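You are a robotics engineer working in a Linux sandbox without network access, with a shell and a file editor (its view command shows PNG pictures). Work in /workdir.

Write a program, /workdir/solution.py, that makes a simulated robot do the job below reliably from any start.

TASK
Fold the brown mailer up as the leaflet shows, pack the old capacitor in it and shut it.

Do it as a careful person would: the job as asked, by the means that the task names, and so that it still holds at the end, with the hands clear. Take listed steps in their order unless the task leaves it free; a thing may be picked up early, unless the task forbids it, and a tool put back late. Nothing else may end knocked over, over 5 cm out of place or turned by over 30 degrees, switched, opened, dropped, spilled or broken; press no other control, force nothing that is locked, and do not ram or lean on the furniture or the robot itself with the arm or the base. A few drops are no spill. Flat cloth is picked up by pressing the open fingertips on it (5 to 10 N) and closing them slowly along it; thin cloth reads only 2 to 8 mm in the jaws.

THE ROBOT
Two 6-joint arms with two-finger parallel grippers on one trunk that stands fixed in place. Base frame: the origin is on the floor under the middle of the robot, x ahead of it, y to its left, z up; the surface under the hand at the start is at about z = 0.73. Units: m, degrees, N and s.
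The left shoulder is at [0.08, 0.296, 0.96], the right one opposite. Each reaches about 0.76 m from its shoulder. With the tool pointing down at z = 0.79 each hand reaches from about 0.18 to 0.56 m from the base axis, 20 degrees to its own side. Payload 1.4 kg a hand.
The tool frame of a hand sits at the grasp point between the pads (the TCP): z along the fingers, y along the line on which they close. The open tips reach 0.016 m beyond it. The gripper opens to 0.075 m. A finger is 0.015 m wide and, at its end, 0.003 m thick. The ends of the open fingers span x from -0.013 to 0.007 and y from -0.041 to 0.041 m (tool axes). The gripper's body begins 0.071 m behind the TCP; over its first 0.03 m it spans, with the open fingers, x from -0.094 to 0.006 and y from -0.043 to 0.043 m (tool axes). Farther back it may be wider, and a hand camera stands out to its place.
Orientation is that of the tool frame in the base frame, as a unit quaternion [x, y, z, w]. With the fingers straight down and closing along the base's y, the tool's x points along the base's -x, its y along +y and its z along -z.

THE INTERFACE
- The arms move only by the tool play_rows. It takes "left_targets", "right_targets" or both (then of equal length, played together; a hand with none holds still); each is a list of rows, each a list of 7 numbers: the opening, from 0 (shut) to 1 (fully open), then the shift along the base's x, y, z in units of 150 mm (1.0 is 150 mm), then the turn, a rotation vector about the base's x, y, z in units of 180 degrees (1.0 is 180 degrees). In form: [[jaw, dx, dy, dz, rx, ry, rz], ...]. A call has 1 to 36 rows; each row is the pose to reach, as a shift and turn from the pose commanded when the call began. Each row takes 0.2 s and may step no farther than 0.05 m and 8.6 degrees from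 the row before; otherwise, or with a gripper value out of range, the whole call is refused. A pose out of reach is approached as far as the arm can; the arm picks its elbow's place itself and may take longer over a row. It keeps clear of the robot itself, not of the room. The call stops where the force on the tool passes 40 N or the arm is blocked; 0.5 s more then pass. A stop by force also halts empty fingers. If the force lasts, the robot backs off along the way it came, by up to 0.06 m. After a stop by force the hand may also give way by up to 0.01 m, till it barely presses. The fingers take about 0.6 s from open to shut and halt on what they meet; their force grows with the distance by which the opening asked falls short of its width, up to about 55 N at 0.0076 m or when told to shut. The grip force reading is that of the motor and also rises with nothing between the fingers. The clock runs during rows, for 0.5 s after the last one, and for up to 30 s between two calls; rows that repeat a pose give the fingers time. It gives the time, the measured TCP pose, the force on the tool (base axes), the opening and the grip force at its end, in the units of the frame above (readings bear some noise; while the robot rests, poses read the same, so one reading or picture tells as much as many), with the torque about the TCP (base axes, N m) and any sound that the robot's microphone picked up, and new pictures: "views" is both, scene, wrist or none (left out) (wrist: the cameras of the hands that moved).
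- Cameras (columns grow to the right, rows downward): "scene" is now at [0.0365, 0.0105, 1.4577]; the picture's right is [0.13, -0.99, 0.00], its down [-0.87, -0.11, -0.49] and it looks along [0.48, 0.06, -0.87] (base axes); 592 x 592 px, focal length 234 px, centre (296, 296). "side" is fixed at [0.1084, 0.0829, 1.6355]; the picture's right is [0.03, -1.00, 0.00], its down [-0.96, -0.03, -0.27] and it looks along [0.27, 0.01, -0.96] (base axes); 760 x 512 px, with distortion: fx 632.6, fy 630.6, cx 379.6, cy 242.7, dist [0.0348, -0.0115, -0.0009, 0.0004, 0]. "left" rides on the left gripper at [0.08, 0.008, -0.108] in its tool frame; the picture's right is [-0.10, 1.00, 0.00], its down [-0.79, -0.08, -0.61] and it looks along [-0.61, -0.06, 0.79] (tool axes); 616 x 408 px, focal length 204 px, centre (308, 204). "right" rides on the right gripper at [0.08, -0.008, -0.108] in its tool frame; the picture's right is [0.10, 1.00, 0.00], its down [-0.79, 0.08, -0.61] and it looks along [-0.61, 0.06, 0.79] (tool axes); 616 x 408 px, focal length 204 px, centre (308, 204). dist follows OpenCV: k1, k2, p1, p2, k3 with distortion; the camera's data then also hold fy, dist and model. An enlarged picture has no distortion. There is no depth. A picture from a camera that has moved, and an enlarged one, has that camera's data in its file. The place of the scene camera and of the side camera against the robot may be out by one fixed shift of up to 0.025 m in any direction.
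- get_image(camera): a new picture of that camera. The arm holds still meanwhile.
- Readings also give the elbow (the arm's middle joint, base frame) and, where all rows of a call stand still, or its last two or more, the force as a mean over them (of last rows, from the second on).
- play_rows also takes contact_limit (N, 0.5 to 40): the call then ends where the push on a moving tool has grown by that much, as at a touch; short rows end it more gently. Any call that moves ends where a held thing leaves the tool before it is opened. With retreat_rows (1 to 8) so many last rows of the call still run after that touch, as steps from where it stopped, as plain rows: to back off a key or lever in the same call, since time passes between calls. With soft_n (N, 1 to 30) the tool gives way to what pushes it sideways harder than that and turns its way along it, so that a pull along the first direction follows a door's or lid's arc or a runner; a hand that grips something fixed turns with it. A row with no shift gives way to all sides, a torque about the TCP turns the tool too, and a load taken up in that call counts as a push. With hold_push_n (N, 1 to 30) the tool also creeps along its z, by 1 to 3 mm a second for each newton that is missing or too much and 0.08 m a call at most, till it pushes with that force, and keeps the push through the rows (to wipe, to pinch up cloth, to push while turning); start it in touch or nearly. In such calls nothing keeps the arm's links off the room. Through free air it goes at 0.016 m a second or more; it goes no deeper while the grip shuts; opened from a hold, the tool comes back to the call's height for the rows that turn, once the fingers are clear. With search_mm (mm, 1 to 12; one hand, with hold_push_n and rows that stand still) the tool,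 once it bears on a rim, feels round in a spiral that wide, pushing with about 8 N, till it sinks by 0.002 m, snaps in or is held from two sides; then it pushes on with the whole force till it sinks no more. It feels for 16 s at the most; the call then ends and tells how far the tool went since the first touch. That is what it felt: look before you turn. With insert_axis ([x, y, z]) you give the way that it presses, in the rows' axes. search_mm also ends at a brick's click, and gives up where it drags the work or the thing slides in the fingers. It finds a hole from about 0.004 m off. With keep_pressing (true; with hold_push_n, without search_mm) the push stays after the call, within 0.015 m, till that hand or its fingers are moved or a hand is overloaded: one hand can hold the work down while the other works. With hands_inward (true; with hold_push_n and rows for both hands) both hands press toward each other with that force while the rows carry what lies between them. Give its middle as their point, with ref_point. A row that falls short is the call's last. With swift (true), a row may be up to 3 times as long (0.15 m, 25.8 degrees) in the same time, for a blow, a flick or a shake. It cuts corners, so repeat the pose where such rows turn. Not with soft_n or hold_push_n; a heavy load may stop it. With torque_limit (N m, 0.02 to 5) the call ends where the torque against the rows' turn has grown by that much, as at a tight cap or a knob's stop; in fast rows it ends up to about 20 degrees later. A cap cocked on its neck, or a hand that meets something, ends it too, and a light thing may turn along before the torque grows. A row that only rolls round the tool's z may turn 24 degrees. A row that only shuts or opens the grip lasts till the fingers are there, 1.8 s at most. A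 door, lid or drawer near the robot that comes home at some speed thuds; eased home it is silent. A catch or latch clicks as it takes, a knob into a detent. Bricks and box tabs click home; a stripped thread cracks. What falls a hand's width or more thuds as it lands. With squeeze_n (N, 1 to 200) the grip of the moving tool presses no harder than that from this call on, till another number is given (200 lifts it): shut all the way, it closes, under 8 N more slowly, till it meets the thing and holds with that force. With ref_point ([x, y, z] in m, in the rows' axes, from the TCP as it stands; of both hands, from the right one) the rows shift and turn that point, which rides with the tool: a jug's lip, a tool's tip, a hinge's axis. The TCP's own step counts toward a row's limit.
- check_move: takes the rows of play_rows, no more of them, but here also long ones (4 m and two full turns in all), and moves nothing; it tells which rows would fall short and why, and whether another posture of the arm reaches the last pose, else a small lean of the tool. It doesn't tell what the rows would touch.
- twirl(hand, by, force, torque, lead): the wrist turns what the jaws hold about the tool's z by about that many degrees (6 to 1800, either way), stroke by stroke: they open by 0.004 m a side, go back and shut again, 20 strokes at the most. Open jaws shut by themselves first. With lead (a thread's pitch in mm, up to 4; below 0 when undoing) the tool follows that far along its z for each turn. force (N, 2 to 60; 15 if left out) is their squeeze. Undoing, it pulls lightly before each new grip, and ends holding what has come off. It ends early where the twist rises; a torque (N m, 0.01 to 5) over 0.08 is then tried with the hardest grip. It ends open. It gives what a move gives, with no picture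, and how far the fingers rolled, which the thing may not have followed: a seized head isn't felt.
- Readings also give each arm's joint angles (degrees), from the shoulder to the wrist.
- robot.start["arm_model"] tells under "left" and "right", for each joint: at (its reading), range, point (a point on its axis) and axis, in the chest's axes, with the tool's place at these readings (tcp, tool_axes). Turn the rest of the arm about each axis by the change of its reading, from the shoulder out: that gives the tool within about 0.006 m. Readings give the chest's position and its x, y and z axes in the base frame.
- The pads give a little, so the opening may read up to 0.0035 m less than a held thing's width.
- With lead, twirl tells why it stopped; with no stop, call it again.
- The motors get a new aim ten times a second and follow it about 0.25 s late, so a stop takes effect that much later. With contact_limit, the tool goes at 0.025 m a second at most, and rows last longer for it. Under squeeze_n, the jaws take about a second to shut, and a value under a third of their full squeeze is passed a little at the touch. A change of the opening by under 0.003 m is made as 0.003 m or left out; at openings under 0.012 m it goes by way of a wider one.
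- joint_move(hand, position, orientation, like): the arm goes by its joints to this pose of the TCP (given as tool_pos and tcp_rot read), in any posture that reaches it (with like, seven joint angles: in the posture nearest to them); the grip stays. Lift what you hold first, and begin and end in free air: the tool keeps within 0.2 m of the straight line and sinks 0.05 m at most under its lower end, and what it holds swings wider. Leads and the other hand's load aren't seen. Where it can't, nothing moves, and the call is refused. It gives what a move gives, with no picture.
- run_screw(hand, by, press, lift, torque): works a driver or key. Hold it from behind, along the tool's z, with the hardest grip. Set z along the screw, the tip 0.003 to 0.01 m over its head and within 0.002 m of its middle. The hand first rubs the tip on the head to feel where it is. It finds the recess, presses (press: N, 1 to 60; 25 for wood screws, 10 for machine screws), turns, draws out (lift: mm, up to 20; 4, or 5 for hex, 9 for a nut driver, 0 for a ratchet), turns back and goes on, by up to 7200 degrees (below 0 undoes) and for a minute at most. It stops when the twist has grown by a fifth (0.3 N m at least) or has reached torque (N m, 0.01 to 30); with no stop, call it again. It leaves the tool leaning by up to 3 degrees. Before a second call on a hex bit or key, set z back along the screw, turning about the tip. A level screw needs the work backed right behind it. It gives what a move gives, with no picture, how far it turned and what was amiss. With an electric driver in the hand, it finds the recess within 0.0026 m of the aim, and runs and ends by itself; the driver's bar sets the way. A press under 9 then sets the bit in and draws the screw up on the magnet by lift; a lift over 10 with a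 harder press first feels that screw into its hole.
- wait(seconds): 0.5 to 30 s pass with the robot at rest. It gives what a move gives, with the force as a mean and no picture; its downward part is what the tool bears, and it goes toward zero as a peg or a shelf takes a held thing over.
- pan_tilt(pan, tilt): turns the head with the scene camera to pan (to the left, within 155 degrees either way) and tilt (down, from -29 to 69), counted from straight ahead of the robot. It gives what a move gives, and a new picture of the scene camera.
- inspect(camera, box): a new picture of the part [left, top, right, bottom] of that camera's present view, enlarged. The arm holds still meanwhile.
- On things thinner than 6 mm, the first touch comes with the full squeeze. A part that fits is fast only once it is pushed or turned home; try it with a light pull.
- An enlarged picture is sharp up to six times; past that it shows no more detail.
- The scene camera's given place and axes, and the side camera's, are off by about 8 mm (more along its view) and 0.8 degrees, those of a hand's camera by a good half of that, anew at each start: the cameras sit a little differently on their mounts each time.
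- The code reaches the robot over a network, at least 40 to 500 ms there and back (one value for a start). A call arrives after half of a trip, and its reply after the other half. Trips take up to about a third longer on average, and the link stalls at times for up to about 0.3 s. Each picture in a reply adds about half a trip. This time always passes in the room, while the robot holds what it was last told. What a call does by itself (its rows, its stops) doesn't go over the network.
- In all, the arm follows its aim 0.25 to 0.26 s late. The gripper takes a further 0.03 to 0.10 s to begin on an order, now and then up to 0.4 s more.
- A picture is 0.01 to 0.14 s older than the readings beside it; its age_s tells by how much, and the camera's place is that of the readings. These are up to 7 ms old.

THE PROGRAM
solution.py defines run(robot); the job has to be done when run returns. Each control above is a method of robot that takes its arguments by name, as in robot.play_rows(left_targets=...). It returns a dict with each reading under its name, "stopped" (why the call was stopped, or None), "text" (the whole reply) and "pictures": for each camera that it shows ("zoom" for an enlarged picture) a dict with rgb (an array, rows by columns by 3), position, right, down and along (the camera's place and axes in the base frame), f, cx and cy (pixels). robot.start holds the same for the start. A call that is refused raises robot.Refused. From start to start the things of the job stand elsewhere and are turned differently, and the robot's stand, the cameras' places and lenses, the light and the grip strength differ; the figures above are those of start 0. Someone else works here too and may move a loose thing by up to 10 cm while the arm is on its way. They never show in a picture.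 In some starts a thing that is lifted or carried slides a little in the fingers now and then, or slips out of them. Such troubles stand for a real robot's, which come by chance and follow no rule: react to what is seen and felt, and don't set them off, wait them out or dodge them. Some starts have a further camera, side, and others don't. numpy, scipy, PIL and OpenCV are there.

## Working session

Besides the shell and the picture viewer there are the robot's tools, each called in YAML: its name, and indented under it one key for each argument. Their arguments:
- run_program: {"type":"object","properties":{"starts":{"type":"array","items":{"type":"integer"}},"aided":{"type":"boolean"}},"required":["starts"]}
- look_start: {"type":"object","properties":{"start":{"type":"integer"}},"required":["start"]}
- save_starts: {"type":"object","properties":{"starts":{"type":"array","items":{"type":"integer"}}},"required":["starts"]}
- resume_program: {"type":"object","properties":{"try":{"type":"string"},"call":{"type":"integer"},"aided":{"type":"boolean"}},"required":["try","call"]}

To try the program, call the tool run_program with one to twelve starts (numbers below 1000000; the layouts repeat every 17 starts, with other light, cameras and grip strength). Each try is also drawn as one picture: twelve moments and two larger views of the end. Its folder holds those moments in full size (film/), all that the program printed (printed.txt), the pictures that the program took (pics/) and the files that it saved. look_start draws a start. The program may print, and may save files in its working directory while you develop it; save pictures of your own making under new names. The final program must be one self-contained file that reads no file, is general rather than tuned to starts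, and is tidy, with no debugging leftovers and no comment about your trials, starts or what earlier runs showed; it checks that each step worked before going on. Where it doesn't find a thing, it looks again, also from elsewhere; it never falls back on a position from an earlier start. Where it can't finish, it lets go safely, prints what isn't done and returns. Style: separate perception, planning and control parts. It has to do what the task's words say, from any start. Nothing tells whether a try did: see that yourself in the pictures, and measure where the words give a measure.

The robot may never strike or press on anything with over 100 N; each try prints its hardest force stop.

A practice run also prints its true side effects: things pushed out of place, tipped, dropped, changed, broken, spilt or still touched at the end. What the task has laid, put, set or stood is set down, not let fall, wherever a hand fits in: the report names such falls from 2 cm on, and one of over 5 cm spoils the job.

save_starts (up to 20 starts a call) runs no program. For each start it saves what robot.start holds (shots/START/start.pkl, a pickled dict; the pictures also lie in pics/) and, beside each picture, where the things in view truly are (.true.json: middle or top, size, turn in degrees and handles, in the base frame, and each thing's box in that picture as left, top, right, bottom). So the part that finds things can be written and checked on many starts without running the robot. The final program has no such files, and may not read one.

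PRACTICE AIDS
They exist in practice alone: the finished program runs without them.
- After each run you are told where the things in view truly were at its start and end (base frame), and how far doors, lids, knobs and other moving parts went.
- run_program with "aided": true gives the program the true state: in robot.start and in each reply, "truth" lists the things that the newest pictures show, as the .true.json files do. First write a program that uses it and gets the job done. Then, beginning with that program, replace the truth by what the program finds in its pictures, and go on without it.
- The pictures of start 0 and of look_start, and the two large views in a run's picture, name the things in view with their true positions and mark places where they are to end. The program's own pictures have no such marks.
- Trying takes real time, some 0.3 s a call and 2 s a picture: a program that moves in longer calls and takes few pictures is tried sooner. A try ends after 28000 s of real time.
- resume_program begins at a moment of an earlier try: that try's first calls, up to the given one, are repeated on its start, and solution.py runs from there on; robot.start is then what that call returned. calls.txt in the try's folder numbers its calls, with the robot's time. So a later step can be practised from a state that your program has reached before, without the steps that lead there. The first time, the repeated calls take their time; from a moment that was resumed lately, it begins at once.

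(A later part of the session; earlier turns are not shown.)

```bash
cd /workdir; ls; ls dev runs | head -120; cat runs/085_start120/log.txt | tail -150
```

```text
b.sh
dev
mk.sh
old
pics
runs
s.sh
shots
solution.py
st.sh
start0
tidy.py
tidy_spec.txt
tmp
v.sh
dev:
acts.py
base.py
box.py
calib.py
can.py
core.py
crease.py
curl0.py
curl1.py
dbg.py
e1.py
e10.py
e11.py
e2.py
e3.py
e4.py
e5.py
e6.py
e7.py
e8.py
e9.py
flat.py
job.py
kin.py
mot.py
ops.py
plan.py
push.py
res120.py
see.py
sense.py
setup12.py
shape.py
slide.py
survey.py
truesense.py

runs:
002_start1
003_start1
004_start12
005_start12
005_start15
006_start12
007_start11
008_start12
009_start12
010_start12
011_start12
012_start12
013_start12
014_start12
015_start12
016_start12
017_start12
018_start12
019_start12
020_start12
021_start12
022_start12
023_start12
024_start12
025_start12
026_start12
027_start12
028_start12
029_start12
030_start12
031_start12
032_start12
033_start12
034_start12
035_start12
036_start12
037_start12
038_start12
039_start12
040_start12
041_start12
042_start12
043_start12
044_start12
045_start12
046_start12
047_start12
048_start12
049_start12
050_start12
051_start12
052_start12
053_start12
054_start12
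055_start12
056_start12
057_start12
058_start12
059_start12
060_start12
061_start12
062_start12
063_start12
064_start12
065_start12
066_start12
067_start12
068_start12
069_start12
069_start29
069_start46
070_start12
071_start12
072_start12
073_start12
074_start12
075_start1
075_start11
075_start14
075_start16
075_start4
room 304 -350
   = 420,2 yaw -94.1 can 368,-303 0 fw=83 bw=74 tf=23 rfe=-39 rbe=96 riw=82 lfe=87 lbe=87 liw=24 call 12 #0 ag 0.78
## folding the ears call 12 @888
  fitted 6 [[0, -8, 0], [16, -8, 0], [16, -8, 0], [0, 0, 0]]
   confirm 0.97 0.97 0 0
   hold p -44,18,12 e 4,1,4 F -1,-1,-12 | fw=83 bw=73 tf=22 rfe=-39 rbe=95 riw=81 lfe=87 lbe=87 liw=26 @901
   in p 111,-87,21 e -3,1,6 F -1,2,-6 |  @907
   push p 60,-41,23 e 1,-9,1 F 0,-1,1 | rfe=163 @918
   out p 131,-53,75 e 1,-2,-1 F 2,-2,4 | rfe=88 @925
   = 419,2 yaw -94.0 can 368,-303 0 fw=82 bw=74 tf=23 rfe=86 rbe=96 riw=82 lfe=87 lbe=86 liw=25 call 31 #1 ag 0.74
## setting the walls upright call 31 @939
   confirm 0.97 0.97 0 0
   hold p -28,-7,11 e 2,2,4 F 0,0,-16 |  @952
   in p 110,115,97 e 1,-1,-2 F -1,0,-2 |  @958
   push p 110,73,109 e 1,-4,-3 F -1,0,-1 | bw=86 @963
   out p 152,86,154 e -2,-3,-2 F 2,0,3 |  @968
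   = 420,2 yaw -94.0 can 368,-303 0 fw=82 bw=87 tf=22 rfe=86 rbe=94 riw=82 lfe=87 lbe=86 liw=25 call 50 #2 ag 0.76
## raising the sides call 50 @981
  tight {'out': '18,90,33,23,-64'}
   confirm 0.98 0.98 0 0
   hold p -26,-7,12 e 4,2,5 F 0,0,-16 |  @993
   in p 131,-10,28 e -1,-2,0 F 0,1,-2 w 74 | fw=85 rfe=81 @1000
   pinch p 149,-6,27 e 1,2,1 F 0,0,1 w 35 | rfe=41 @1005
   push p 89,-8,83 e 3,0,-1 F -3,-1,2 w 2 | fw=82 rfe=92 row=91 riw=11 @1010
   (fell short) 5: the arm would meet the other arm; short by 0.008 m and 5.0 degrees)
FAILED Trouble in raising the sides: right hand out of reach, approached as far as the arm can: row 1 (row 1: the arm would meet the other arm; short by 0.026 m and 7.0 degrees).
FAILED The right hand takes another way out: right hand out of reach, approached as far as the arm can: row 1 (row 1: the arm would meet the other arm; short by 0.03 m and 6.0 degrees).
FAILED The right hand takes another way out: right hand out of reach, approached as far as the arm can: row 1 (row 1: the arm would meet the other arm; short by 0.026 m and 5.0 degrees).
FAILED The right hand takes another way out: right hand out of reach, approached as far as the arm can: row 1 (row 1: the arm would meet the other arm; short by 0.026 m and 5.0 degrees).
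FAILED The left hand takes another way out: left hand out of reach, approached as far as the arm can: row 1 (row 1: the arm would meet the other arm; short by 0.035 m and 6.0 degrees).
FAILED The left hand takes another way out: left hand out of reach, approached as far as the arm can: row 1 (row 1: the arm would meet the other arm; short by 0.037 m and 7.0 degrees).
FAILED The left hand takes another way out: left hand out of reach, approached as far as the arm can: row 1 (row 1: the arm would meet the other arm; short by 0.035 m and 6.0 degrees).
   = 421,7 yaw -93.0 can 368,-303 0 fw=83 bw=86 tf=22 rfe=86 rbe=98 row=49 riw=43 lfe=86 lbe=86 liw=25 call 87 #3 ag 0.75
## rolling the sides call 87 @1049
  tight {'press': '2,91,136,24,45'}
   confirm 0.97 0.97 0 0
   hold p -24,-10,11 e 6,-1,4 F -1,0,-14 | rfe=87 row=49 riw=43 @1062
   in p 136,-8,77 e 0,-2,1 F -2,1,-2 w 50 |  @1069
   push p 63,-12,67 e -2,-6,-4 F -3,1,-4 w 50 | row=86 rwt=4 riw=84 @1074
   roll p 64,-18,51 e 2,-12,-8 F -2,1,-5 w 50 | row=79 rwt=7 riw=113 @1079
   wipe p 61,-23,41 e -14,-12,8 F 5,4,-11 w 51 | fw=85 rbe=90 row=83 riw=122 @1080
   squeeze p 79,-16,32 e -2,-5,-1 F 1,0,-3 w 14 | rfe=90 row=91 rwt=30 riw=133 @1082
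   hold p -116,-9,10 e 0,3,3 F 1,1,-17 | rwt=57 riw=123 @1093
   grip p 86,-16,30 e 3,-5,-1 F 0,2,-4 w 8 |  @1094
   open p 83,-16,28 e -3,-5,-3 F 8,0,2 w 50 | rwt=52 @1096
   turn p 83,-16,27 e -3,-5,-3 F 7,1,0 w 67 | rwt=59 riw=121 @1101
   press p 89,42,57 e -3,-5,-2 F 7,0,-1 w 67 |  @1102
   press p 88,43,58 e -4,-3,1 F 5,0,-10 w 67 | rwt=61 riw=119 @1104
   press p 87,44,55 e -5,-3,0 F 3,1,-21 w 68 | fw=88 bw=88 rwt=85 riw=95 @1105
   out p 86,9,122 e 2,-2,-3 F 0,-1,2 w 67 | riw=93 @1109
   = 421,5 yaw -92.9 can 368,-303 0 fw=88 bw=89 tf=22 rfe=90 rbe=90 row=90 rwt=90 riw=90 lfe=86 lbe=87 liw=26 call 120 #4 ag 0.71
## raising the sides call 120 @1120
   confirm 0.97 0.97 0 0
   hold p 26,-9,9 e -4,0,2 F 2,-1,-13 |  @1134
   in p -174,-11,27 e 5,-3,0 F 0,0,-1 w 75 |  @1140
   pinch p -166,-9,21 e -1,-1,-1 F 2,1,-2 w 35 | low=2 lwt=2 liw=29 @1144
   push p -92,-11,79 e -6,-3,-5 F 3,-2,4 w 2 | lfe=90 lbe=90 low=90 lwt=-1 liw=12 @1150
   out p -151,-36,114 e 0,1,0 F -1,-2,3 w 30 | lfe=87 low=49 liw=20 @1156
   = 420,5 yaw -92.3 can 368,-303 0 fw=88 bw=88 tf=22 rfe=90 rbe=90 row=90 rwt=90 riw=90 lfe=87 lbe=87 low=49 lwt=-3 liw=22 call 141 #5 ag 0.72
## rolling the sides call 141 @1168
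  tight {'press': '0,91,134,18,45'}
   confirm 0.98 0.98 0 0
   hold p 26,-9,9 e -4,0,2 F 2,-1,-13 | lbe=87 @1182
   in p -151,-8,67 e 0,-2,-2 F 0,0,0 w 50 |  @1188
   push p -74,-9,83 e 2,-3,-2 F 4,2,-5 w 50 | lfe=90 lbe=90 low=90 lwt=8 liw=42 @1193
   roll p -62,-8,57 e 0,-2,-4 F 2,1,-6 w 50 | lwt=14 liw=92 @1198
   wipe p -71,-25,25 e 4,-14,-8 F -6,2,-4 w 50 | liw=139 @1200
   squeeze p -84,-23,25 e -3,-12,-8 F -1,0,0 w 11 | lwt=42 liw=130 box -3,0,1 y0 t0 @1202
   hold p 74,-15,54 e -2,0,0 F 1,-1,-17 | rwt=88 lwt=57 liw=122 box -3,1,2 y0 t0 @1212
   grip p -90,-23,23 e -7,-12,-6 F 0,0,5 w 8 |  box -3,1,2 y0 t0 @1214
   open p -85,-22,20 e 4,-11,-3 F -8,2,-1 w 50 |  box -3,1,2 y0 t0 @1216
   turn p -85,-10,23 e 4,1,0 F -7,0,0 w 70 | riw=91 lwt=59 liw=121 box -4,4,2 y-2 t0 @1220
   press p -95,50,59 e 1,1,0 F -6,-2,0 w 70 |  box -4,4,2 y-2 t0 @1221
   press p -94,52,61 e 2,3,4 F -4,-1,-10 w 70 | lwt=61 liw=119 box -4,4,1 y-2 t0 @1223
   press p -93,52,61 e 3,3,6 F -2,0,-20 w 69 | lwt=80 liw=101 box -4,4,1 y-2 t0 @1225
   out p -86,13,124 e 2,-1,-1 F 0,-1,1 w 69 | rwt=90 box -4,4,2 y-2 t0 @1228
   = 424,7 yaw -95.0 can 368,-303 0 fw=89 bw=90 tf=22 rfe=90 rbe=90 row=90 rwt=90 riw=90 lfe=90 lbe=90 low=90 lwt=90 liw=90 call 173 #6 ag 0.70 TRUE lwt=78 liw=101
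## packing the capacitor call 173 @1240
pack ('right', (0, 0, 1), 180) 9
   label 0.91 ('-2.0,1.0,0.0', 0)
   confirm 0.65 0.65 0 0
over p 0,-13,92 e 0,-1,-1 F 0,0,2 w 52 |  @1276
down p -2,1,27 e -2,-1,0 F 0,1,-3 w 52 |  @1279
   = 424,7 yaw -95.0 can 428,8 85 fw=89 bw=90 tf=22 rfe=90 rbe=90 row=90 rwt=90 riw=90 lfe=90 lbe=90 low=90 lwt=90 liw=90 call 197 #7 ag 0.73 TRUE lwt=78 liw=101
## folding the wings call 197 @1287
  fitted 7 
   confirm 0.89 0.89 0 0
   hold p -8,2,43 e -6,-2,3 F 1,-1,-17 | fw=89 bw=89 @1299
   in p -113,61,88 e -1,-2,-5 F 1,1,0 w 40 |  @1307
   swing 14 2.8 -> 16 p -112,43,92 e 0,-1,0 F 1,-2,-1 w 39 | bw=92 l=6 llw=12 @1312
   swing 30 2.4 -> 18 p -112,42,92 e -3,5,1 F 3,-2,-1 w 39 | llw=16 @1313
   swing 32 3.1 -> 26 p -111,38,92 e -3,2,0 F 3,-3,-1 w 39 | llw=22 @1314
   swing 40 3.3 -> 40 p -107,31,90 e -1,-2,-2 F 3,-3,-1 w 39 | llw=38 @1315
   swing 54 3.1 -> 52 p -102,27,90 e -1,-3,-4 F 4,-1,-1 w 39 | l=4 llw=54 @1316
   swing 66 3.0 -> 64 p -95,27,93 e 0,-1,-3 F 4,0,0 w 39 | llw=66 @1318
   swing 78 2.9 -> 78 p -90,28,100 e -1,-1,1 F 4,0,0 w 39 | llw=78 @1319
   swing 92 2.7 -> 90 p -84,32,102 e -2,2,1 F 4,0,0 w 40 | l=1 llw=93 @1320
   push p -34,54,100 e 8,-6,1 F 3,0,0 w 30 | llw=140 @1322
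   clamp p -35,54,102 e 7,-4,3 F -2,1,0 w 12 | l=-1 llw=167 @1327
   out p -122,66,120 e 1,0,1 F -1,0,0 w 70 | llw=89 @1331
   = 424,7 yaw -95.0 can 428,9 85 fw=89 bw=90 tf=22 rfe=90 rbe=90 row=90 rwt=90 riw=90 lfe=90 lbe=90 low=90 lwt=90 liw=90 llw=89 call 224 #8 ag 0.71 TRUE lwt=78 liw=101
## folding the wings call 224 @1345
  fitted 3 [[40, -20, 0], [16, -8, 8], [24, 8, 4], [0, 0, 0]]
   confirm 0.90 0.90 0 0
   hold p 2,6,46 e 4,2,6 F -1,-1,-17 |  @1355
   in p 113,58,90 e 0,-3,-3 F -1,0,0 w 40 |  @1364
   swing 15 2.8 -> 16 p 112,43,91 e 0,0,-1 F -1,-3,0 w 40 | l=7 rlw=15 @1368
   swing 30 2.5 -> 24 p 111,38,90 e 1,2,-1 F -1,-2,0 w 40 | rlw=23 @1370
   swing 38 2.7 -> 32 p 109,35,90 e 3,2,-2 F -3,-2,-1 w 40 | rlw=30 @1371
   swing 46 3.0 -> 40 p 107,31,89 e 3,0,-3 F -3,-3,0 w 40 | rlw=38 @1372
   swing 54 3.2 -> 50 p 102,27,90 e 1,-2,-4 F -3,-2,1 w 40 | l=6 rlw=52 @1373
   swing 64 3.3 -> 68 p 95,23,95 e -1,-4,0 F -3,-1,0 w 40 | rlw=66 @1374
   swing 82 2.7 -> 76 p 89,27,97 e 2,0,-2 F -4,-1,0 w 40 | l=4 rlw=75 @1376
   swing 90 3.0 -> 84 p 87,30,98 e 3,1,-2 F -6,0,-1 w 40 | rlw=81 @1377
   swing 96 3.2 -> 88 p 84,28,101 e 4,-1,0 F -5,0,0 w 40 | l=2 rlw=89 @1378
   push p 35,56,105 e -7,-2,5 F -3,0,0 w 30 | l=-2 rlw=144 @1381
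   clamp p 38,52,102 e -4,-5,3 F 3,0,0 w 12 | l=2 rlw=168 @1386
   out p 120,64,121 e 1,-1,-1 F 1,0,1 w 70 | l=-1 rlw=90 @1390
   = 424,7 yaw -95.1 can 428,9 85 fw=89 bw=90 tf=22 rfe=90 rbe=90 row=90 rwt=90 riw=90 rlw=92 lfe=90 lbe=90 low=90 lwt=90 liw=90 llw=89 call 252 #9 ag 0.68 TRUE lwt=78 liw=101
## folding the tuck flap call 252 @1403
  fitted 7 
   confirm 0.93 0.93 0 0
   hold p -73,-13,57 e 2,3,3 F 1,1,-18 |  @1414
   in p 35,49,170 e 0,-1,0 F 0,0,1 w 60 |  @1419
   pinch p 34,50,169 e -1,0,-1 F 0,-1,1 w 2 |  @1423
   push p 34,96,150 e -1,3,3 F 2,0,-1 w 2 | bw=85 l=-23 tf=104 @1427
   out p 54,29,203 e 0,1,2 F 1,-3,2 w 45 | bw=89 l=-9 tf=58 @1434
   = 424,7 yaw -95.1 can 428,9 85 fw=89 bw=90 l=-11 tf=59 rfe=90 rbe=90 row=90 rwt=90 riw=90 rlw=94 lfe=90 lbe=90 low=90 lwt=90 liw=90 llw=89 call 269 #10 ag 0.73 TRUE lwt=80
## shutting the lid call 269 @1446
   confirm 0.91 0.91 0 0
   in p -2,54,179 e -2,1,4 F -1,1,-1 w 63 | liw=99 @1455
   push p 0,-48,94 e 0,3,-5 F 1,2,0 w 64 | bw=92 l=54 tf=92 @1461
   bend p 0,-44,80 e 0,-5,-7 F 1,2,-7 w 48 | l=64 tf=111 @1466
   enter p 7,-35,53 e 7,9,-6 F 0,2,-4 w 47 | l=78 tf=99 box 6,18,1 y1 t0 @1468
   free p 14,-17,53 e 14,-19,-19 F 0,-2,-5 w 75 | l=91 tf=88 box 11,-2,1 y-6 t0 @1470
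   press p 12,-16,54 e 12,-17,-13 F -1,-1,-14 w 75 |  box 11,-2,1 y-6 t0 @1472
   press p 12,-16,53 e 12,-16,-8 F -2,0,-18 w 74 |  box 11,-2,1 y-6 t0 @1473
   press p 13,-18,52 e 13,-17,-5 F -2,2,-22 w 74 |  box 11,-2,1 y-6 t0 @1474
   press p 12,-18,50 e 12,-17,-4 F -2,3,-27 w 74 |  box 11,-2,1 y-6 t0 @1475
   press p 10,-20,48 e 10,-18,-4 F -2,3,-31 w 74 |  box 11,-2,1 y-6 t0 @1477
   out p 2,-2,123 e 2,-1,-1 F 1,-1,3 w 74 |  box 11,-2,1 y-6 t0 @1481
   = 420,-7 yaw -102.0 can 424,-5 -102 fw=88 bw=91 l=92 tf=87 rfe=90 rbe=90 row=90 rwt=90 riw=90 rlw=94 lfe=90 lbe=90 low=89 lwt=90 liw=90 llw=89 call 291 #11 ag 0.79 TRUE lwt=80
 The mailer is folded, packed and shut.
end
```

```bash
cd /workdir; cp old/tidy083.py solution.py; wc -l solution.py; grep -n "def raise_side" -A95 dev/ops.py
```

```text
3855 solution.py
82:def raise_side(A, s):
83-    """the jaws take the curled inner wall and stand the outer wall up by it"""
84-    P = Push(HAND[s], side_hold(s), A); outer, top, inner = side_names(s); a = A[outer]; curl = A[top] + A[inner]; first = max(55, a + curl + 15)
85-    def at(stage, o, slope, force=0., w=0.):
86-        state = {outer: o, inner: slope - o - A[top]}; Q, t = placements({**A, **state})[inner]
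87-        key = Key(t + Q @ vec(s * 176, -8, 0), across(s, 90 - slope, 0, -32), w, force * vec(-s * sind(o), 0, cosd(o)), TIP, ZERO); P.add(stage, key, state); return key
88-    Q, t = placements(A)[inner]; edge = t + Q @ vec(s * 204, -8, 0); R = across(s, 90 - first, 0, -32)
89-    low = vec(edge[0] + s * 10, -8, max(6, edge[2] - 22)); ready = Key(low + OPEN / 2 * vec(-s * sind(first), 0, cosd(first)), R, OPEN, ZERO, TIP, ZERO)
90-    for up in (70, 10, 0): P.add('in', lifted(ready, up, UP), {})
91-    for _ in range(3): at('pinch', a, first)
92-    for o in steps(a, 93, 15): at('push', o, first + (100 - first) * (o - a) / (93 - a), 2.6)
93-    at('out', 70, (150 + curl) / 2, 1); at('out', 50, 50 + curl); P.add('out', lifted(at('out', 50, 50 + curl, w=30), 55), {outer: 48})
94-    return P
95-class RollSide(Push):
96-    """the inner finger rolls the side over the ears and holds it there, while the outer finger swings onto the ridge and presses the tabs home"""
97-    WIDTH = 50.; RADIUS = 30; CREASE = vec(91, 0, 58); ALONG = -11; TILT = -30; SLOPES = (205, 214, 224, 240)
98-    def __init__(s, A, side):
99-        super().__init__(HAND[side], side_hold(side), A); s.s = side; outer, top, inner = s.names = side_names(side); s.far = far_hold(A, side)
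100-        s.at = (6, -side * np.sign(across(side, 0)[0, 1]), 16)
101-        if A[top] + A[inner] < 85: s.push_inner_wall(A)
102-        else: s.push_outer_wall(A)
103-        for slope in s.SLOPES: s.add('wipe', s.wipe(slope, 6), {outer: 90, top: 15, inner: slope - 105})
104-        for x, z, lean, w in ((76, 34, 3, 22), (81, 33, 0, 15), (81, 33, 0, 15), (81, 33, 0, 15)): s.add('squeeze', s.pinch(x, z, lean, w, 3), {outer: 90, top: 50, inner: 125})
105-        s.finish(85, 34)
106-    def push_inner_wall(s, A):
107-        outer, top, inner = s.names; a = A[outer]; curl = A[inner]; firm = curl + .7 * min(curl * .67 + 11, 35)
108-        def at(stage, o, t, i, lean, force=0., **kw):
109-            k = s.touch(stage, {outer: o, top: t, inner: i}, inner, (s.s * (151 + s.RADIUS), s.ALONG + 5), across(s.s, lean), force, **kw)
110-            k.w = s.WIDTH; k.at = (0,) + s.at[1:]; slope = o + t + i; k.F = k.F + np.interp(slope, (120, 170), (0, .45)) * force * vec(s.s * cosd(slope), 0, sind(slope))
111-        for gap, back in ((10, 50), (10, 0), (2, 0)): at('in', a, A[top], curl, 26, gap=gap, back=back)
112-        for o in steps(a, 90, 15): u = (o - a) / (90 - a); at('push', o, A[top] + 7 * u, curl + (firm - curl) * u, 26, u * 3.3)
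113-        for i in steps(firm, max(90, firm + 5), 12): at('roll', 90, A[top] + 10, i, 22, 4.2)
114-    def push_outer_wall(s, A):
115-        """a side that has sprung back rolled up is stood up by the outer finger"""
116-        outer = s.names[0]; a = min(A[outer], 80)
117-        def at(stage, o, lean, w, force=0., gap=0., back=0.):
118-            Q, t = placements({**A, outer: o})[outer]; R = across(s.s, lean)
119-            s.add(stage, Key(t + Q @ vec(s.s * 135, s.ALONG + 5, -1.5 - gap) - back * R[:, 2], R, w, force * Q[:, 2], (0, -s.at[1], 16), ZERO), {outer: o})
120-        for gap, back in ((12, 55), (12, 0), (2, 0)): at('in', a, 33, 62, gap=gap, back=back)
121-        for o in steps(a, 91, 12): at('push', o, 33, 62, 7 * (o - a) / (91 - a))
122-        for lean, w in ((20, 45), (10, 37), (2, 35)): at('roll', 91, lean, w, 7)
123-    def pinch(s, x, z, lean=0., w=12., force=0.): return Key(vec(s.s * x, s.ALONG, z), across(s.s, lean, 0, s.TILT), w, -force * UP, s.at, ZERO, w)
124-    def against(s, x, z, w, lean, roll=0., rise=0.): return Key(vec(s.s * x, s.ALONG, z), across(s.s, lean, roll, s.TILT), w, vec(7 * s.s, 0, rise), s.at, ZERO)
125-    def wipe(s, slope, force):
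126-        along = vec(cosd(slope), 0, sind(slope)); normal = cross(along, Y); u = np.clip((slope - 190) / 50, 0, 1); m = vec(s.s, 1, 1)
127-        p = s.CREASE + s.RADIUS * along - 1.5 * normal + s.ALONG * Y
128-        return Key(p * m, across(s.s, 20 - 15 * u, 0, -28 + u * (s.TILT + 28)), s.WIDTH, force * (normal + np.interp(slope, (222, 240), (.5, .1)) * along) * m, s.at, ZERO)
129-    def finish(s, x, z):
130-        """the last stages, for the inner fingertip resting on the wall at x, z"""
131-        for stage in ('open', 'turn', 'press', 'out'): s.stages.pop(stage, None)
132-        shut = dict(zip(s.names, (90, 90, 90))); tip = (6, -s.at[1], 16); w = np.clip((64 - z) / sind(-s.TILT), 44, 70)
133-        for opening, lean in ((12, 0), (20, -3), (35, -8), (50, -12)): s.add('open', s.against(x, z, opening, lean), {})
134-        turn = np.degrees(np.arccos((6.5 + .1 * (63 - z)) / w))
135-        for u in (0, .33, .67, 1): last = s.against(x, z, w, -12 + 6 * u, turn * u); s.add('turn', last, shut)
136-        spot = last.point(tip); lever = last.p - spot
137-        for z, side, force in ((59, 7, 2), (57, 5, 10), (55, 3, 20), (54, 2.5, 23), (54, 2, 26), (54, 3, 29), (54, 1.5, 30), (54, 4, 31), (54, 1, 31), (54, 3, 31), (54, .5, 31)):
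138-            F = side * s.s * X; s.add('press', Key(vec(*spot[:2], z), last.R, w, F - force * UP, tip, cross(lever, F)), shut)
139-        for x, z in ((0, 54), (-8, 64), (-8, 125)): s.add('out', Key(vec(spot[0] + s.s * x, spot[1] - .5 * (z - 54), z), last.R, w, ZERO, tip, ZERO), shut)
140-def fold_tuck(A, T):
141-    """the jaws take the tuck from its free edge and bend it forward, tilting the lid back"""
142-    P = Push('right', ridge_hold(1, *T['hold']), A); _, slope, skew, _ = T['knots'][0]; a = A['tuck']; goal = T['goal']; rest = sprung(goal); lean = slope - goal
143-    def at(stage, lid, tuck, w=0., load=0., back=0.):
144-        state = {'lid': lid, 'tuck': tuck}; Q, t = placements({**A, **state})['tuck']; R = Q @ Rx(-90) @ aim(0, skew, 0); Q0 = placements({**A, **state})['lid'][0]
145-        P.add(stage, Key(t + Q @ vec(T['x'], 223, 0) - back * R[:, 2], R, w, -6.3 * load * Q0[:, 2], TIP, 340 * load * X), state)
146-    at('in', A['lid'], a, 60, back=60); at('in', A['lid'], a, 60)
147-    for _ in range(3): at('pinch', A['lid'], a)
148-    for u in np.linspace(0, 1, 8)[1:]: at('push', A['lid'] + (lean - A['lid']) * u, a + (goal - a) * u, load=min(1, 3 * u))
149-    at('push', lean, goal, load=1)
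150-    for u in (.7, .35, 0): at('out', lean * (.4 + .6 * u), rest + (goal - rest) * u, load=u)
151-    for back in (0, 0, 55): at('out', lean * .4, rest, 45, back=back)
152-    return P
153-def shut_lid(A, T):
154-    """the open jaws straddle the lid's front corner: one finger brings the lid down and steers the tuck in, the other presses the lid home"""
155-    P = Push('right', None, A); _, _, beta, _ = T['knots'][0]; start, rest = A['lid'], A['tuck']; r, a = 28, 55
156-    R = grip(90, 0, beta, T['flip']); edge = 6 if R[2, 0] < 0 else -7; side = np.sign(R[1, 1])
157-    def spots(lid, tuck):
158-        place = placements({**A, 'lid': lid, 'tuck': tuck}); (Q1, t1), (Q2, t2) = place['lid'], place['tuck']
159-        return t1 + Q1 @ vec(T['x'], 105 + a, -1.5), t2 + Q2 @ vec(T['x'], 209.8 + r, -1.5), Q1, Q2
160-    def span(lid, tuck): d = np.subtract(*spots(lid, tuck)[:2]); return -np.degrees(np.arctan2(d[2], d[1])), norm(d)
161-    def on_tuck(stage, lid, tuck, shut=0., press=0., pose=None, gap=0.):
162-        p1, p2, Q1, Q2 = spots(lid, tuck); lean, w = pose or span(lid, tuck); push = min(340, 7.3 * (tuck - rest)) / r
163-        along = np.clip((shut - press * a - push * (r + 105 * cosd(tuck))) / (105 * sind(tuck)), -.4 * push, .4 * push); F1 = press * (Q1 @ vec(0, .3, 1))
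164-        P.add(stage, Key(p2 - gap * Q2[:, 2], grip(90, lean, beta, T['flip']), w, F1 + Q2 @ vec(0, along, push), (edge, -side, 16), cross(p1 - p2, F1), push / 6 * (press > 0)), {'lid': lid, 'tuck': tuck})
165-    def on_lid(stage, lid, lean, w, press=0., gap=0.):
166-        p1, _, Q1, _ = spots(lid, 90); P.add(stage, Key(p1 - gap * Q1[:, 2], grip(90, lean, beta, T['flip']), w, press * Q1[:, 2], (edge, side, 16), ZERO), {'lid': lid, 'tuck': 177 - lid})
167-    lean, w = span(54, rest + 21)
168-    def ahead(lid): return lean - 10 - (52 - lid) / 2, w
169-    for gap in (35, 12, 0): on_tuck('in', start, rest, pose=ahead(start), gap=gap)
170-    for lid in steps(start, 52, 12): u = min(1, (lid - start) / 20); on_tuck('push', lid, rest + 21 * u, 340 * u, pose=ahead(lid))
171-    for tuck, press in zip(np.linspace(rest + 21, 114, 5), (3, 6, 9, 11, 11)): on_tuck('bend', 54, tuck, 340, press)
172-    for lid in (58, 62, 66, 70): on_tuck('enter', lid, 114, 340, 11)
173-    lean, w = span(70, 114)
174-    for more, back, press in ((6, 0, 9), (14, 4, 8), (28, 8, 8)): on_lid('free', 71, lean + back, min(OPEN, w + more), press)
175-    for lid, press in ((76, 12), (82, 14), (87, 16), (90, 20), (91, 24)): on_lid('press', lid, lean + 8, OPEN, press)
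176-    for press, gap in ((10, 0), (0, 0), (0, 15), (0, 70)): on_lid('out', 90, lean + 8, OPEN, press, gap)
177-    return P
```

```bash
cd /workdir; cat dev/job.py; cat dev/res120.py; cat mk.sh b.sh
```

```text
def uncurled(B): return [flap for flap in INNER.values() if flap.angle(B.angles) < 12]
def curlable(B):
    """the flat side flaps that may be curled where the mailer lies"""
    def least(flap): return -3 if is_near(B.f, B.stations.curling[flap], 40, 15) else 1 if is_near(B.f, B.stations.walls, 28, 9) else 6
    return [flap for flap in uncurled(B) if best_stroke(B, flap, B.f, things=clutter(B))[0] >= least(flap)]
def route_of_mailer(B):
    """the stations that the mailer has yet to go to"""
    S = B.stations
    if B.angles['back'] > 80 or any(B.angles[ear] > 40 for ear in EARS): return [S.rest]
    now = curlable(B); curling = {S.curling[flap] for flap in uncurled(B) if flap not in now and best_stroke(B, flap, S.walls)[0] < 5}
    return sorted(curling, key=lambda f: -f.yaw) + [S.walls, S.rest]
def clear_the_way(B):
    """the step that takes the capacitor out of the way of the mailer and the right hand, if it is in it"""
    goals = route_of_mailer(B); first = [] if is_near(B.f, goals[0], 30, 10) else plan_slide(B, B.f, goals[0], ())[3] or []
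    frames = [B.f] + first + goals + [f for a, b in zip(goals, goals[1:]) for f in ways_between(a, b)[0][1]]; up = {**B.angles, 'front': 90, 'back': 90}; P = outline(B.angles)
    keys = [goals[-1].key(k) for k in raise_side(up, 1).keys('in')]
    if len(goals) > 1: keys += [goals[-2].key(k) for k in raise_back(B.angles, TILTS['back']).keys()[:8]]
    move = parking(B, np.vstack([f.out(P) for f in frames]), keys); debug('parking', move and move[0]); B.cleared = B.can if move is None else move[2] if move[0] == 'right' else None
    return move and ('moving the capacitor aside', lambda: park(B, *move))
def bring(B, goal):
    """the next step in sliding the mailer to a station"""
    _, flap, frames, _ = plan_slide(B, B.f, goal, () if B.packed else clutter(B)); debug('bring', goal.t[:2], goal.yaw); need(flap, 'the mailer cannot be slid to where the hands reach it')
    if flap.angle(B.angles) < STEEP: return 'curling a flap', lambda: curl(B, flap)
    return 'sliding the mailer', lambda: slide(B, flap, frames)
def pushing(B, make, T=None, **kw): return lambda: perform(B, fitted(B, make, T, **kw) if T else make())
def stroke(B, what, flap, goal=0):
    """the step that bends a flap at the walls' station, or that first slides the mailer to where a hand reaches it"""
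    if best_stroke(B, flap, B.f, goal > 150, clutter(B))[0] > -3.5: return what, lambda: curl(B, flap, goal)
    B.stations.walls = B.stations.wall_place(B, [flap], goal > 150); return bring(B, B.stations.walls)
def wall_step(B):
    """the next step in raising the front and back walls"""
    A = B.angles
    if A['back'] > 86: return None
    if not B.cleared or norm(B.cleared.t - B.can.t) > 20:
        if step := clear_the_way(B): return step
    for flap in curlable(B): return 'curling a flap', lambda: curl(B, flap)
    goal = route_of_mailer(B)[0]
    if (goal in B.stations.curling.values() or not is_near(B.f, goal, 28, 9)) and A['back'] < 40: return bring(B, goal)
    if A['front'] < 86 and A['back'] < 40: return stroke(B, 'raising the front wall', FRONT, 140 if A['front'] < 66 else 155)
    if A['tuck'] < 15 and A['back'] < 20: return stroke(B, 'curling a flap', TUCK)
    return 'raising the back wall', pushing(B, lambda T: raise_back(A, T), TILTS['back'])
EARS = [(kind, s) for s in (-1, 1) for kind in ('back ear', 'front ear')]
def side_step(B):
    """the next step in folding in the ears and rolling the sides over them"""
    A = B.angles; todo = [s for s in (1, -1) if not locked(A, s)]
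    raised = any(A['outer', s] > 30 for s in todo)
    if not B.packed and not is_near(B.f, B.stations.rest, 30 if raised else 20, 9 if raised else 6): return bring(B, B.stations.rest)
    if not todo: return None
    for ear in EARS:
        if A[ear] < 72 and A['outer', ear[1]] < 30: return 'folding the ears', pushing(B, lambda T: fold_ear(A, ear, T), TILTS[ear[0]])
    for wall in ('front', 'back'):
        if not 79 < A[wall] < 89 and len(todo) == 2 and B.tries['setting the walls upright'] < 3 + 2 * B.tries['rolling the sides']: return 'setting the walls upright', pushing(B, lambda: nudge(A, wall))
    s = todo[0]
    if A['outer', s] < (30 if INNER[s].angle(A) < 85 else 8): return 'raising the sides', pushing(B, lambda: raise_side(A, s))
    return 'rolling the sides', pushing(B, lambda: RollSide(A, s))
def pack_step(B):
    if B.packed: return None
    return side_step(B) or ('packing the capacitor', lambda: pack(B))
def lid_step(B):
    A = B.angles
    if A['lid'] > 88 or A['lid'] > 84 and B.tries['pressing the lid home']: return None
    if A['lid'] > 72: return 'pressing the lid home', pushing(B, lambda: press_lid(A))
    x, y, _ = B.f.into(B.can.t)
    for s in (-1, 1):
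        if A['wing', s] < 80 and A['lid'] < 30: return 'folding the wings', pushing(B, lambda T: FoldWing(A, s, T), {**TILTS['wing'], 'hold': (s * x, y) + TILTS['wing']['hold'][2:]})
    if A['tuck'] < 48 and A['lid'] < 30: return 'folding the tuck flap', pushing(B, lambda T: fold_tuck(A, T), TILTS['fold tuck'], tip=48)
    return 'shutting the lid', pushing(B, lambda: shut_lid(A, TILTS['shut']))
TRIES = {'moving the capacitor aside': 6, 'packing the capacitor': 6, 'curling a flap': 14, 'sliding the mailer': 10, 'raising the front wall': 8, 'folding the ears': 9, 'setting the walls upright': 15, 'rolling the sides': 6, 'folding the wings': 5}
def back_off(B):
    """let go of whatever the hands hold or press, and draw them back"""
    if B.held is not None:
        try: still_held(B); put_back(B)
        except Failed as why: report(f'The capacitor was not put back: {why}.'); B.held = None
    for h in sorted(HANDS, key=lambda h: h != B.busy):
        a = B.A[h]; key = a.now(); w = min(OPEN, a.opening + 14 * (a.opening > 1.5))
        if key.p[2] > TABLE + 200: continue
        for way in (UP - key.R[:, 2], UP, a.inward(key.p)):
            try: reach(B, h, *[free_key(key.p + d * way / norm(way), key.R, w) for d in (0, 1, 70)], step=12); break
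            except Failed as why: report(f'The {h} hand takes another way out: {why}.')
        a.adrift = True
def insist(B, act):
    for attempts_left in (2, 1, 0):
        try: return act(B)
        except Failed as why: need(attempts_left, why); report(f'Looking again: {why}.'); back_off(B)
def work(B, phase):
    while step := phase(B):
        what, act = step; B.tries[what] += 1; need(B.tries[what] <= TRIES.get(what, 4), f'{what} has failed too often'); debug_step(B, what)
        try: act()
        except Failed as why: report(f'Trouble in {what}: {why}.'); back_off(B)
        insist(B, sense)
PHASES = {'raising the front and back walls': wall_step, 'locking the sides': side_step, 'packing the capacitor': pack_step, 'shutting the mailer': lid_step}
def run(robot):
    B = Bot(robot); todo = list(PHASES); debug_begin(B)
    try:
        insist(B, calibrate); insist(B, sense)
        while todo: work(B, PHASES[todo[0]]); todo.pop(0)
        report('The mailer is folded, packed and shut.')
    except (Failed, ValueError) as why:
        debug_error(); report(f"Not done: {', '.join(todo)} ({why})."); back_off(B)
    finally: debug_end(B)
_Bot = Bot
class Stub: start = pickle.load(open('/workdir/shots/120/start.pkl', 'rb'))
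def Bot(robot):
    B = _Bot(Stub); B.r = robot; B.note({k: v for k, v in robot.start.items() if k != 'pictures'}); return B
def calibrate(B):
    cal = pickle.load(open('/workdir/tmp/cal120.pkl', 'rb')); o, y, A = pickle.load(open('/workdir/tmp/s120.pkl', 'rb')); B.head = cal['head']
    for h, a in B.A.items(): a.correct(cal['errors'][h]); a.reach = Reach(a); a.resync(); a.adrift = True; a.jaw = 14.
    B.f = Frame(o, y); B.angles = {**A, ('front ear', 1): -37.}; B.loose = {('front ear', 1), ('inner', 1)}; B.can = Frame(vec(362, -301, TABLE), -179); B.lay = B.can.t
    B.room = survey_room(look_at_table(B), B.f, B.can); debug('room', B.room.near, B.room.right); B.room = Room(B.room.near, B.room.right, AREA.x > 720); B.stations = Stations.__new__(Stations); B.stations.rest = Frame(vec(420, 0, TABLE), -90)
PHASES.pop('raising the front and back walls')
#!/bin/bash
cd /workdir; for f in "$@"; do cat dev/$f.py; done > solution.py
cd /workdir; ./mk.sh core box see survey plan shape crease slide push can ops calib sense job dbg
```

```bash
cd /workdir; cat dev/push.py; sed -n 1,81p dev/ops.py
```

```text
def aim(cam, lx, ly):
    """hand pointing down, its camera toward azimuth cam, its top leaning by (lx, ly) degrees"""
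    return expm(np.radians([-ly, lx, 0])) @ Rz(cam + 180) @ DOWN
def finger_points():
    """edges of the two shut fingers, from the middle of the tip"""
    u = np.arange(0, 60, 1.5); thick = 3 + np.maximum(0.13 * u, 3.5 + 0.43 * (u - 27))
    return np.vstack([np.c_[x + 0 * u, side * thick, -u] for x in (6, -7 - 0.8 * u) for side in (1, -1)])
FINGERS = finger_points()
OUTLINES = {n: np.array(v[3], 'f4') for n, v in PANELS.items()}
def inside(name, P):
    A = OUTLINES[name]; D = np.roll(A, -1, 0) - A; px, py = P[:, :1], P[:, 1:2]
    crossing = (A[:, 1] > py) != (A[:, 1] + D[:, 1] > py)
    return (crossing & (px < A[:, 0] + (py - A[:, 1]) * D[:, 0] / np.where(D[:, 1] == 0, 1, D[:, 1]))).sum(1) % 2 == 1
def touch(angles, name, spot, R, force=0., gap=0., face=1):
    """key at which the shut fingers touch the outside (face -1: the inside) of a panel, their tip over a spot of the flat blank"""
    Q, t = placements(angles)[name]; P = FINGERS @ (Q.T @ R).T + vec(*spot, 0)
    depth = (face * P[inside(name, P), 2]).max(initial=0) + 1.5 + gap
    return Key(t + Q @ vec(*spot, -face * depth), R, 0., face * force * Q[:, 2], TIP, ZERO)
def blend(knots, t, s=1):
    """aim() between knots (t, cam, lx, ly); s = -1 mirrors it"""
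    K = np.array(knots, float); cam, lx, ly = [np.interp(t, K[:, 0], K[:, i]) for i in (1, 2, 3)]
    return aim(90 + s * (cam - 90), s * lx, ly)
def lifted(key, by, along=None):
    """the key without force, drawn back along the fingers or another way"""
    return Key(key.p + by * (-key.R[:, 2] if along is None else along), key.R, key.w, ZERO, key.at, ZERO)
def press_key(spot, R, force):
    """shut fingers pressing on a level spot"""
    return Key(vec(*spot) - UP * (FINGERS @ R.T)[:, 2].min(), R, 0., -force * UP, TIP, ZERO)
class Push:
    """one hand (hold) presses the box on the table, the other goes through the stages; a stage is a list of (key, box angles)"""
    def __init__(s, hand, hold, angles): s.hand = hand; s.other = HANDS[hand == 'left']; s.hold = hold; s.angles = angles; s.stages = {}; s.shun = []
    def keys(s, stage=None): return [key for name in ([stage] if stage else s.stages) for key, _ in s.stages[name]]
    def add(s, stage, key, state): s.stages.setdefault(stage, []).append((key, {**s.angles, **state}))
    def touch(s, stage, state, panel, spot, R, force=0., gap=0., back=0., up=0., face=1):
        key = touch({**s.angles, **state}, panel, spot, R, force, gap, face); key.p = key.p - back * R[:, 2] + up * UP
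        key.p[2] = max(key.p[2], 4 - (FINGERS @ R.T)[:, 2].min()); s.add(stage, key, state); return key
def steps(a, b, size): return np.linspace(a, b, int(abs(b - a) / size) + 2)[1:]
def holder(pose, z, force, s=1):
    x, y, *tilt = pose; return press_key((s * x, y, z), blend([(0, *tilt)], 0, s), force)
HAND = {1: 'right', -1: 'left'}
TILTS = {
 'back': dict(x=-8, knots=[(0, 332, 41, 37), (46, 293, 33, 42), (90, 300, 25, 35), (155, 305, 25, 30)], hold=(-135, -20, 311, -16, -48)),
 'back ear': dict(knots=[(0, 230, 32, -24), (90, 269, 29, -43), (150, 255, 24, -50)], hold=(-34, -7, 175, -32, -6)),
 'front ear': dict(knots=[(0, 346, 26, -16), (90, 232, 27, -31), (150, 193, 28, 7)], hold=(-48, 17, 276, -10, -36)),
 'wing': dict(knots=[(0, 0, 50, 0), (90, 0, 50, 0), (150, 0, 50, 0)], hold=(0, 0, 195, -30, -30)),
 'fold tuck': dict(x=35, goal=106, knots=[(0, 76, 20, 0)], hold=(-85, -20, 0, -62, -20)),
 'shut': dict(x=0, flip=-1, knots=[(0, 0, 28, 0)])}
def raise_back(A, T, goal=164):
    """a fingertip under the tuck swings the lid up, slides down it onto the back wall and bends that over"""
    P = Push('right', holder(T['hold'], 3, 15), A); a = A['back']; rest = sprung(goal)
    def at(stage, t, lid, panel, y, force=0., slide=0., **kw):
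        state = {'back': t, 'lid': lid, 'tuck': A['tuck'] + 3.3 * force * (panel == 'tuck')}; k = P.touch(stage, state, panel, (T['x'], y), blend(T['knots'], t), force, **kw)
        k.F = k.F - slide * force * placements({**A, **state})[panel][0][:, 1]; return k
    out = lifted(at('lift', a, A['lid'], 'tuck', 242), 24, Y)
    P.add('in', lifted(out, 60, UP), {}); P.add('in', lifted(out, 8, UP), {}); P.add('in', out, {})
    for t in steps(min(a, 76), 88, 12): at('lift', t, min(14, A['lid'] + t - a), 'tuck', 242, 2.3 * min(1, .5 + (t - a) / 30))
    for t, lid, force in ((74, 10, 1.5), (60, 6, .8), (46, 2, 0)): at('lift', t, lid, 'tuck', 242, force)
    for panel, y, gap in (('tuck', 242, 16), ('tuck', 214, 16), ('lid', 200, 12), ('lid', 195, 0)): at('shift', 46, 2, panel, y, gap=gap)
    for t, lid, y, force, slide in ((60, 6, 195, 1, 0), (74, 10, 195, 2, 0), (88, 9, 165, 3.4, .55), (100, 8, 135, 4, .55), (112, 5, 114, 5.3, .55)): at('push', t, lid, 'lid', y, force, slide)
    for t, y, force, slide in ((124, 99, 7, .55), (140, 97, 9, .2)): at('push', t, 3, 'back', y, force, slide)
    for t, force in ((152, 12), (160, 16), (goal, 20), (goal, 22)): at('crease', t, min(3, 152 - t), 'back', 97, force)
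    for t in steps(goal, rest + 8, 20): at('out', t, 3, 'back', 97, 7 * (t - rest) / (goal - rest))
    at('out', rest, 4, 'back', 96, gap=18); at('out', rest, 4, 'back', 96, gap=25, back=70)
    return P
def fold_ear(A, name, T, goal=152):
    """a fingertip swings an ear round its upright crease"""
    kind, s = name; a = A[name]; rest = sprung(goal) + 3; P = Push(HAND[s], holder(T['hold'], 3, 14, s), A); F = 2 if a < 40 else 3
    if kind == 'front ear': P.shun = [('inner', s)]
    def at(stage, t, load=0., **kw): P.touch(stage, {name: t}, name, (s * 129, 72 if kind == 'back ear' else -72), blend(T['knots'], t, s), F * load, **kw)
    at('in', a, gap=12, back=65); at('in', a, gap=12); at('in', a)
    for t in steps(a, goal, 15): at('push', t, min(1, .4 + (t - a) / 40))
    for t in steps(goal, rest, 20): at('out', t, .8 * (t - rest) / (goal - rest))
    at('out', rest, gap=12); at('out', rest, gap=12, back=65)
    return P
class FoldWing(Push):
    """one finger passes behind the lid, the other swings the wing round; then the jaws crease it against the lid"""
    def __init__(s, A, side, T):
        super().__init__(HAND[side], holder(T['hold'], 35, 19, side), A); s.s = side; s.knots = np.array(T['knots'], float); s.start = a = A['wing', side]
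        for gap, back in ((12, 50), (12, 0), (2, 0)): s.add('in', *s.arc(a, gap=gap, back=back))
        for t in steps(a, 90, 15): s.add('swing', *s.arc(t, 3.5))
        for key in s.onward(5): s.add('push', *key)
        for w in (22, 14, 14, 14): s.add('clamp', *s.at(160, 42, -2, w))
        for wing, w in ((155, 22), (145, 29), (135, 35), (122, 41), (105, 46), (90, 50), (88, 58), (88, 70)): s.add('out', *s.at(wing, 42, -3 - (w > 55) * 6, w))
        s.add('out', *s.at(88, 80, -10, 70)); s.add('out', *s.at(88, 100, -10, 70, back=30))
    def at(s, wing, x, depth, w, force=(0, 0), finger=-1, back=0., give=0., height=152):
        """key and state for the front (1) or rear (-1) finger at x and a depth before the lid, which has given way by some degrees"""
        state = {('wing', s.s): wing, 'lid': s.angles['lid'] + give}; Q, t = placements({**s.angles, **state})['lid']
        yaw, lean, twist = [np.interp(wing, s.knots[:, 0], s.knots[:, i]) for i in (1, 2, 3)]; R = Rx(twist) @ Rz(s.s * yaw / 2) @ aim(90 + 90 * s.s, s.s * lean, 0)
        return Key(t + Q @ vec(s.s * x, height, depth) - back * R[:, 2], R, w, Q @ vec(-s.s * force[0], 0, force[1]), (6, -finger * np.sign(R[1, 1]), 16), ZERO), state
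    def arc(s, t, force=0., gap=0., back=0.):
        r, height = np.interp(t, (30, 90), (31, 29)), np.interp(t, (35, 80), (146, 152)); off = 1.5 + gap; F = force * vec(sind(t - 8), cosd(t - 8))
        return s.at(t, 81.7 + r * cosd(t) + off * sind(t), r * sind(t) - off * cosd(t) - 3, 40, F, 1, back, 12 * cosd(t) * (force > 0), height)
    def onward(s, force): return [s.at(wing, x, -4, w, (force, 0)) for wing, x, w in ((110, 72, 35), (128, 60, 33), (140, 48, 31), (142, 42, 30))]
def nudge(A, wall, s=1, goal=85):
    """a fingertip sets a wall just short of upright: the front wall itself, the back wall by a wing of the lid"""
    P = Push(HAND[s], side_hold(s), A); a = A[wall]; face = 1 if a < goal else -1
    panel, spot, force, R = (('wing', s), (s * 108, 166), .7, aim(90 + s * 177, s * 44, -4)) if wall == 'back' else ('front', (s * 62, -94), 1.2, aim(90 + s * 250, s * 32, -18))
    def at(stage, t, force=0., **kw): P.touch(stage, {wall: t}, panel, spot, R, force, face=face, **kw)
    at('in', a, gap=13, back=65); at('in', a, gap=13); at('push', a, gap=3); at('push', goal, force * (face > 0)); at('push', goal, force * (face > 0))
    at('out', goal, gap=15); at('out', goal, gap=15, back=65)
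    return P
def side_hold(s): return holder((-30, -9, 266, -21, -28), 3, 16, s)
def far_hold(A, s):
    if A['outer', -s] < 75: return holder((-116, -12, 270, -20, -27), 3, 16, s)
    return ridge_hold(s, -85, -20, 0, -62, -25)
def ridge_hold(s, x, y, roll, lean, tilt):
    R = across(s, lean, roll, tilt); return Key(vec(x * s, y, 59) + 12 * R[:, 2], R, 0., -18 * UP, TIP, ZERO)
def side_names(s): return [(n, s) for n in ('outer', 'top', 'inner')]
def across(s, lean, roll=0., tilt=-28): return Ry(s * lean) @ aim(270 + s * roll, 0, tilt)
```

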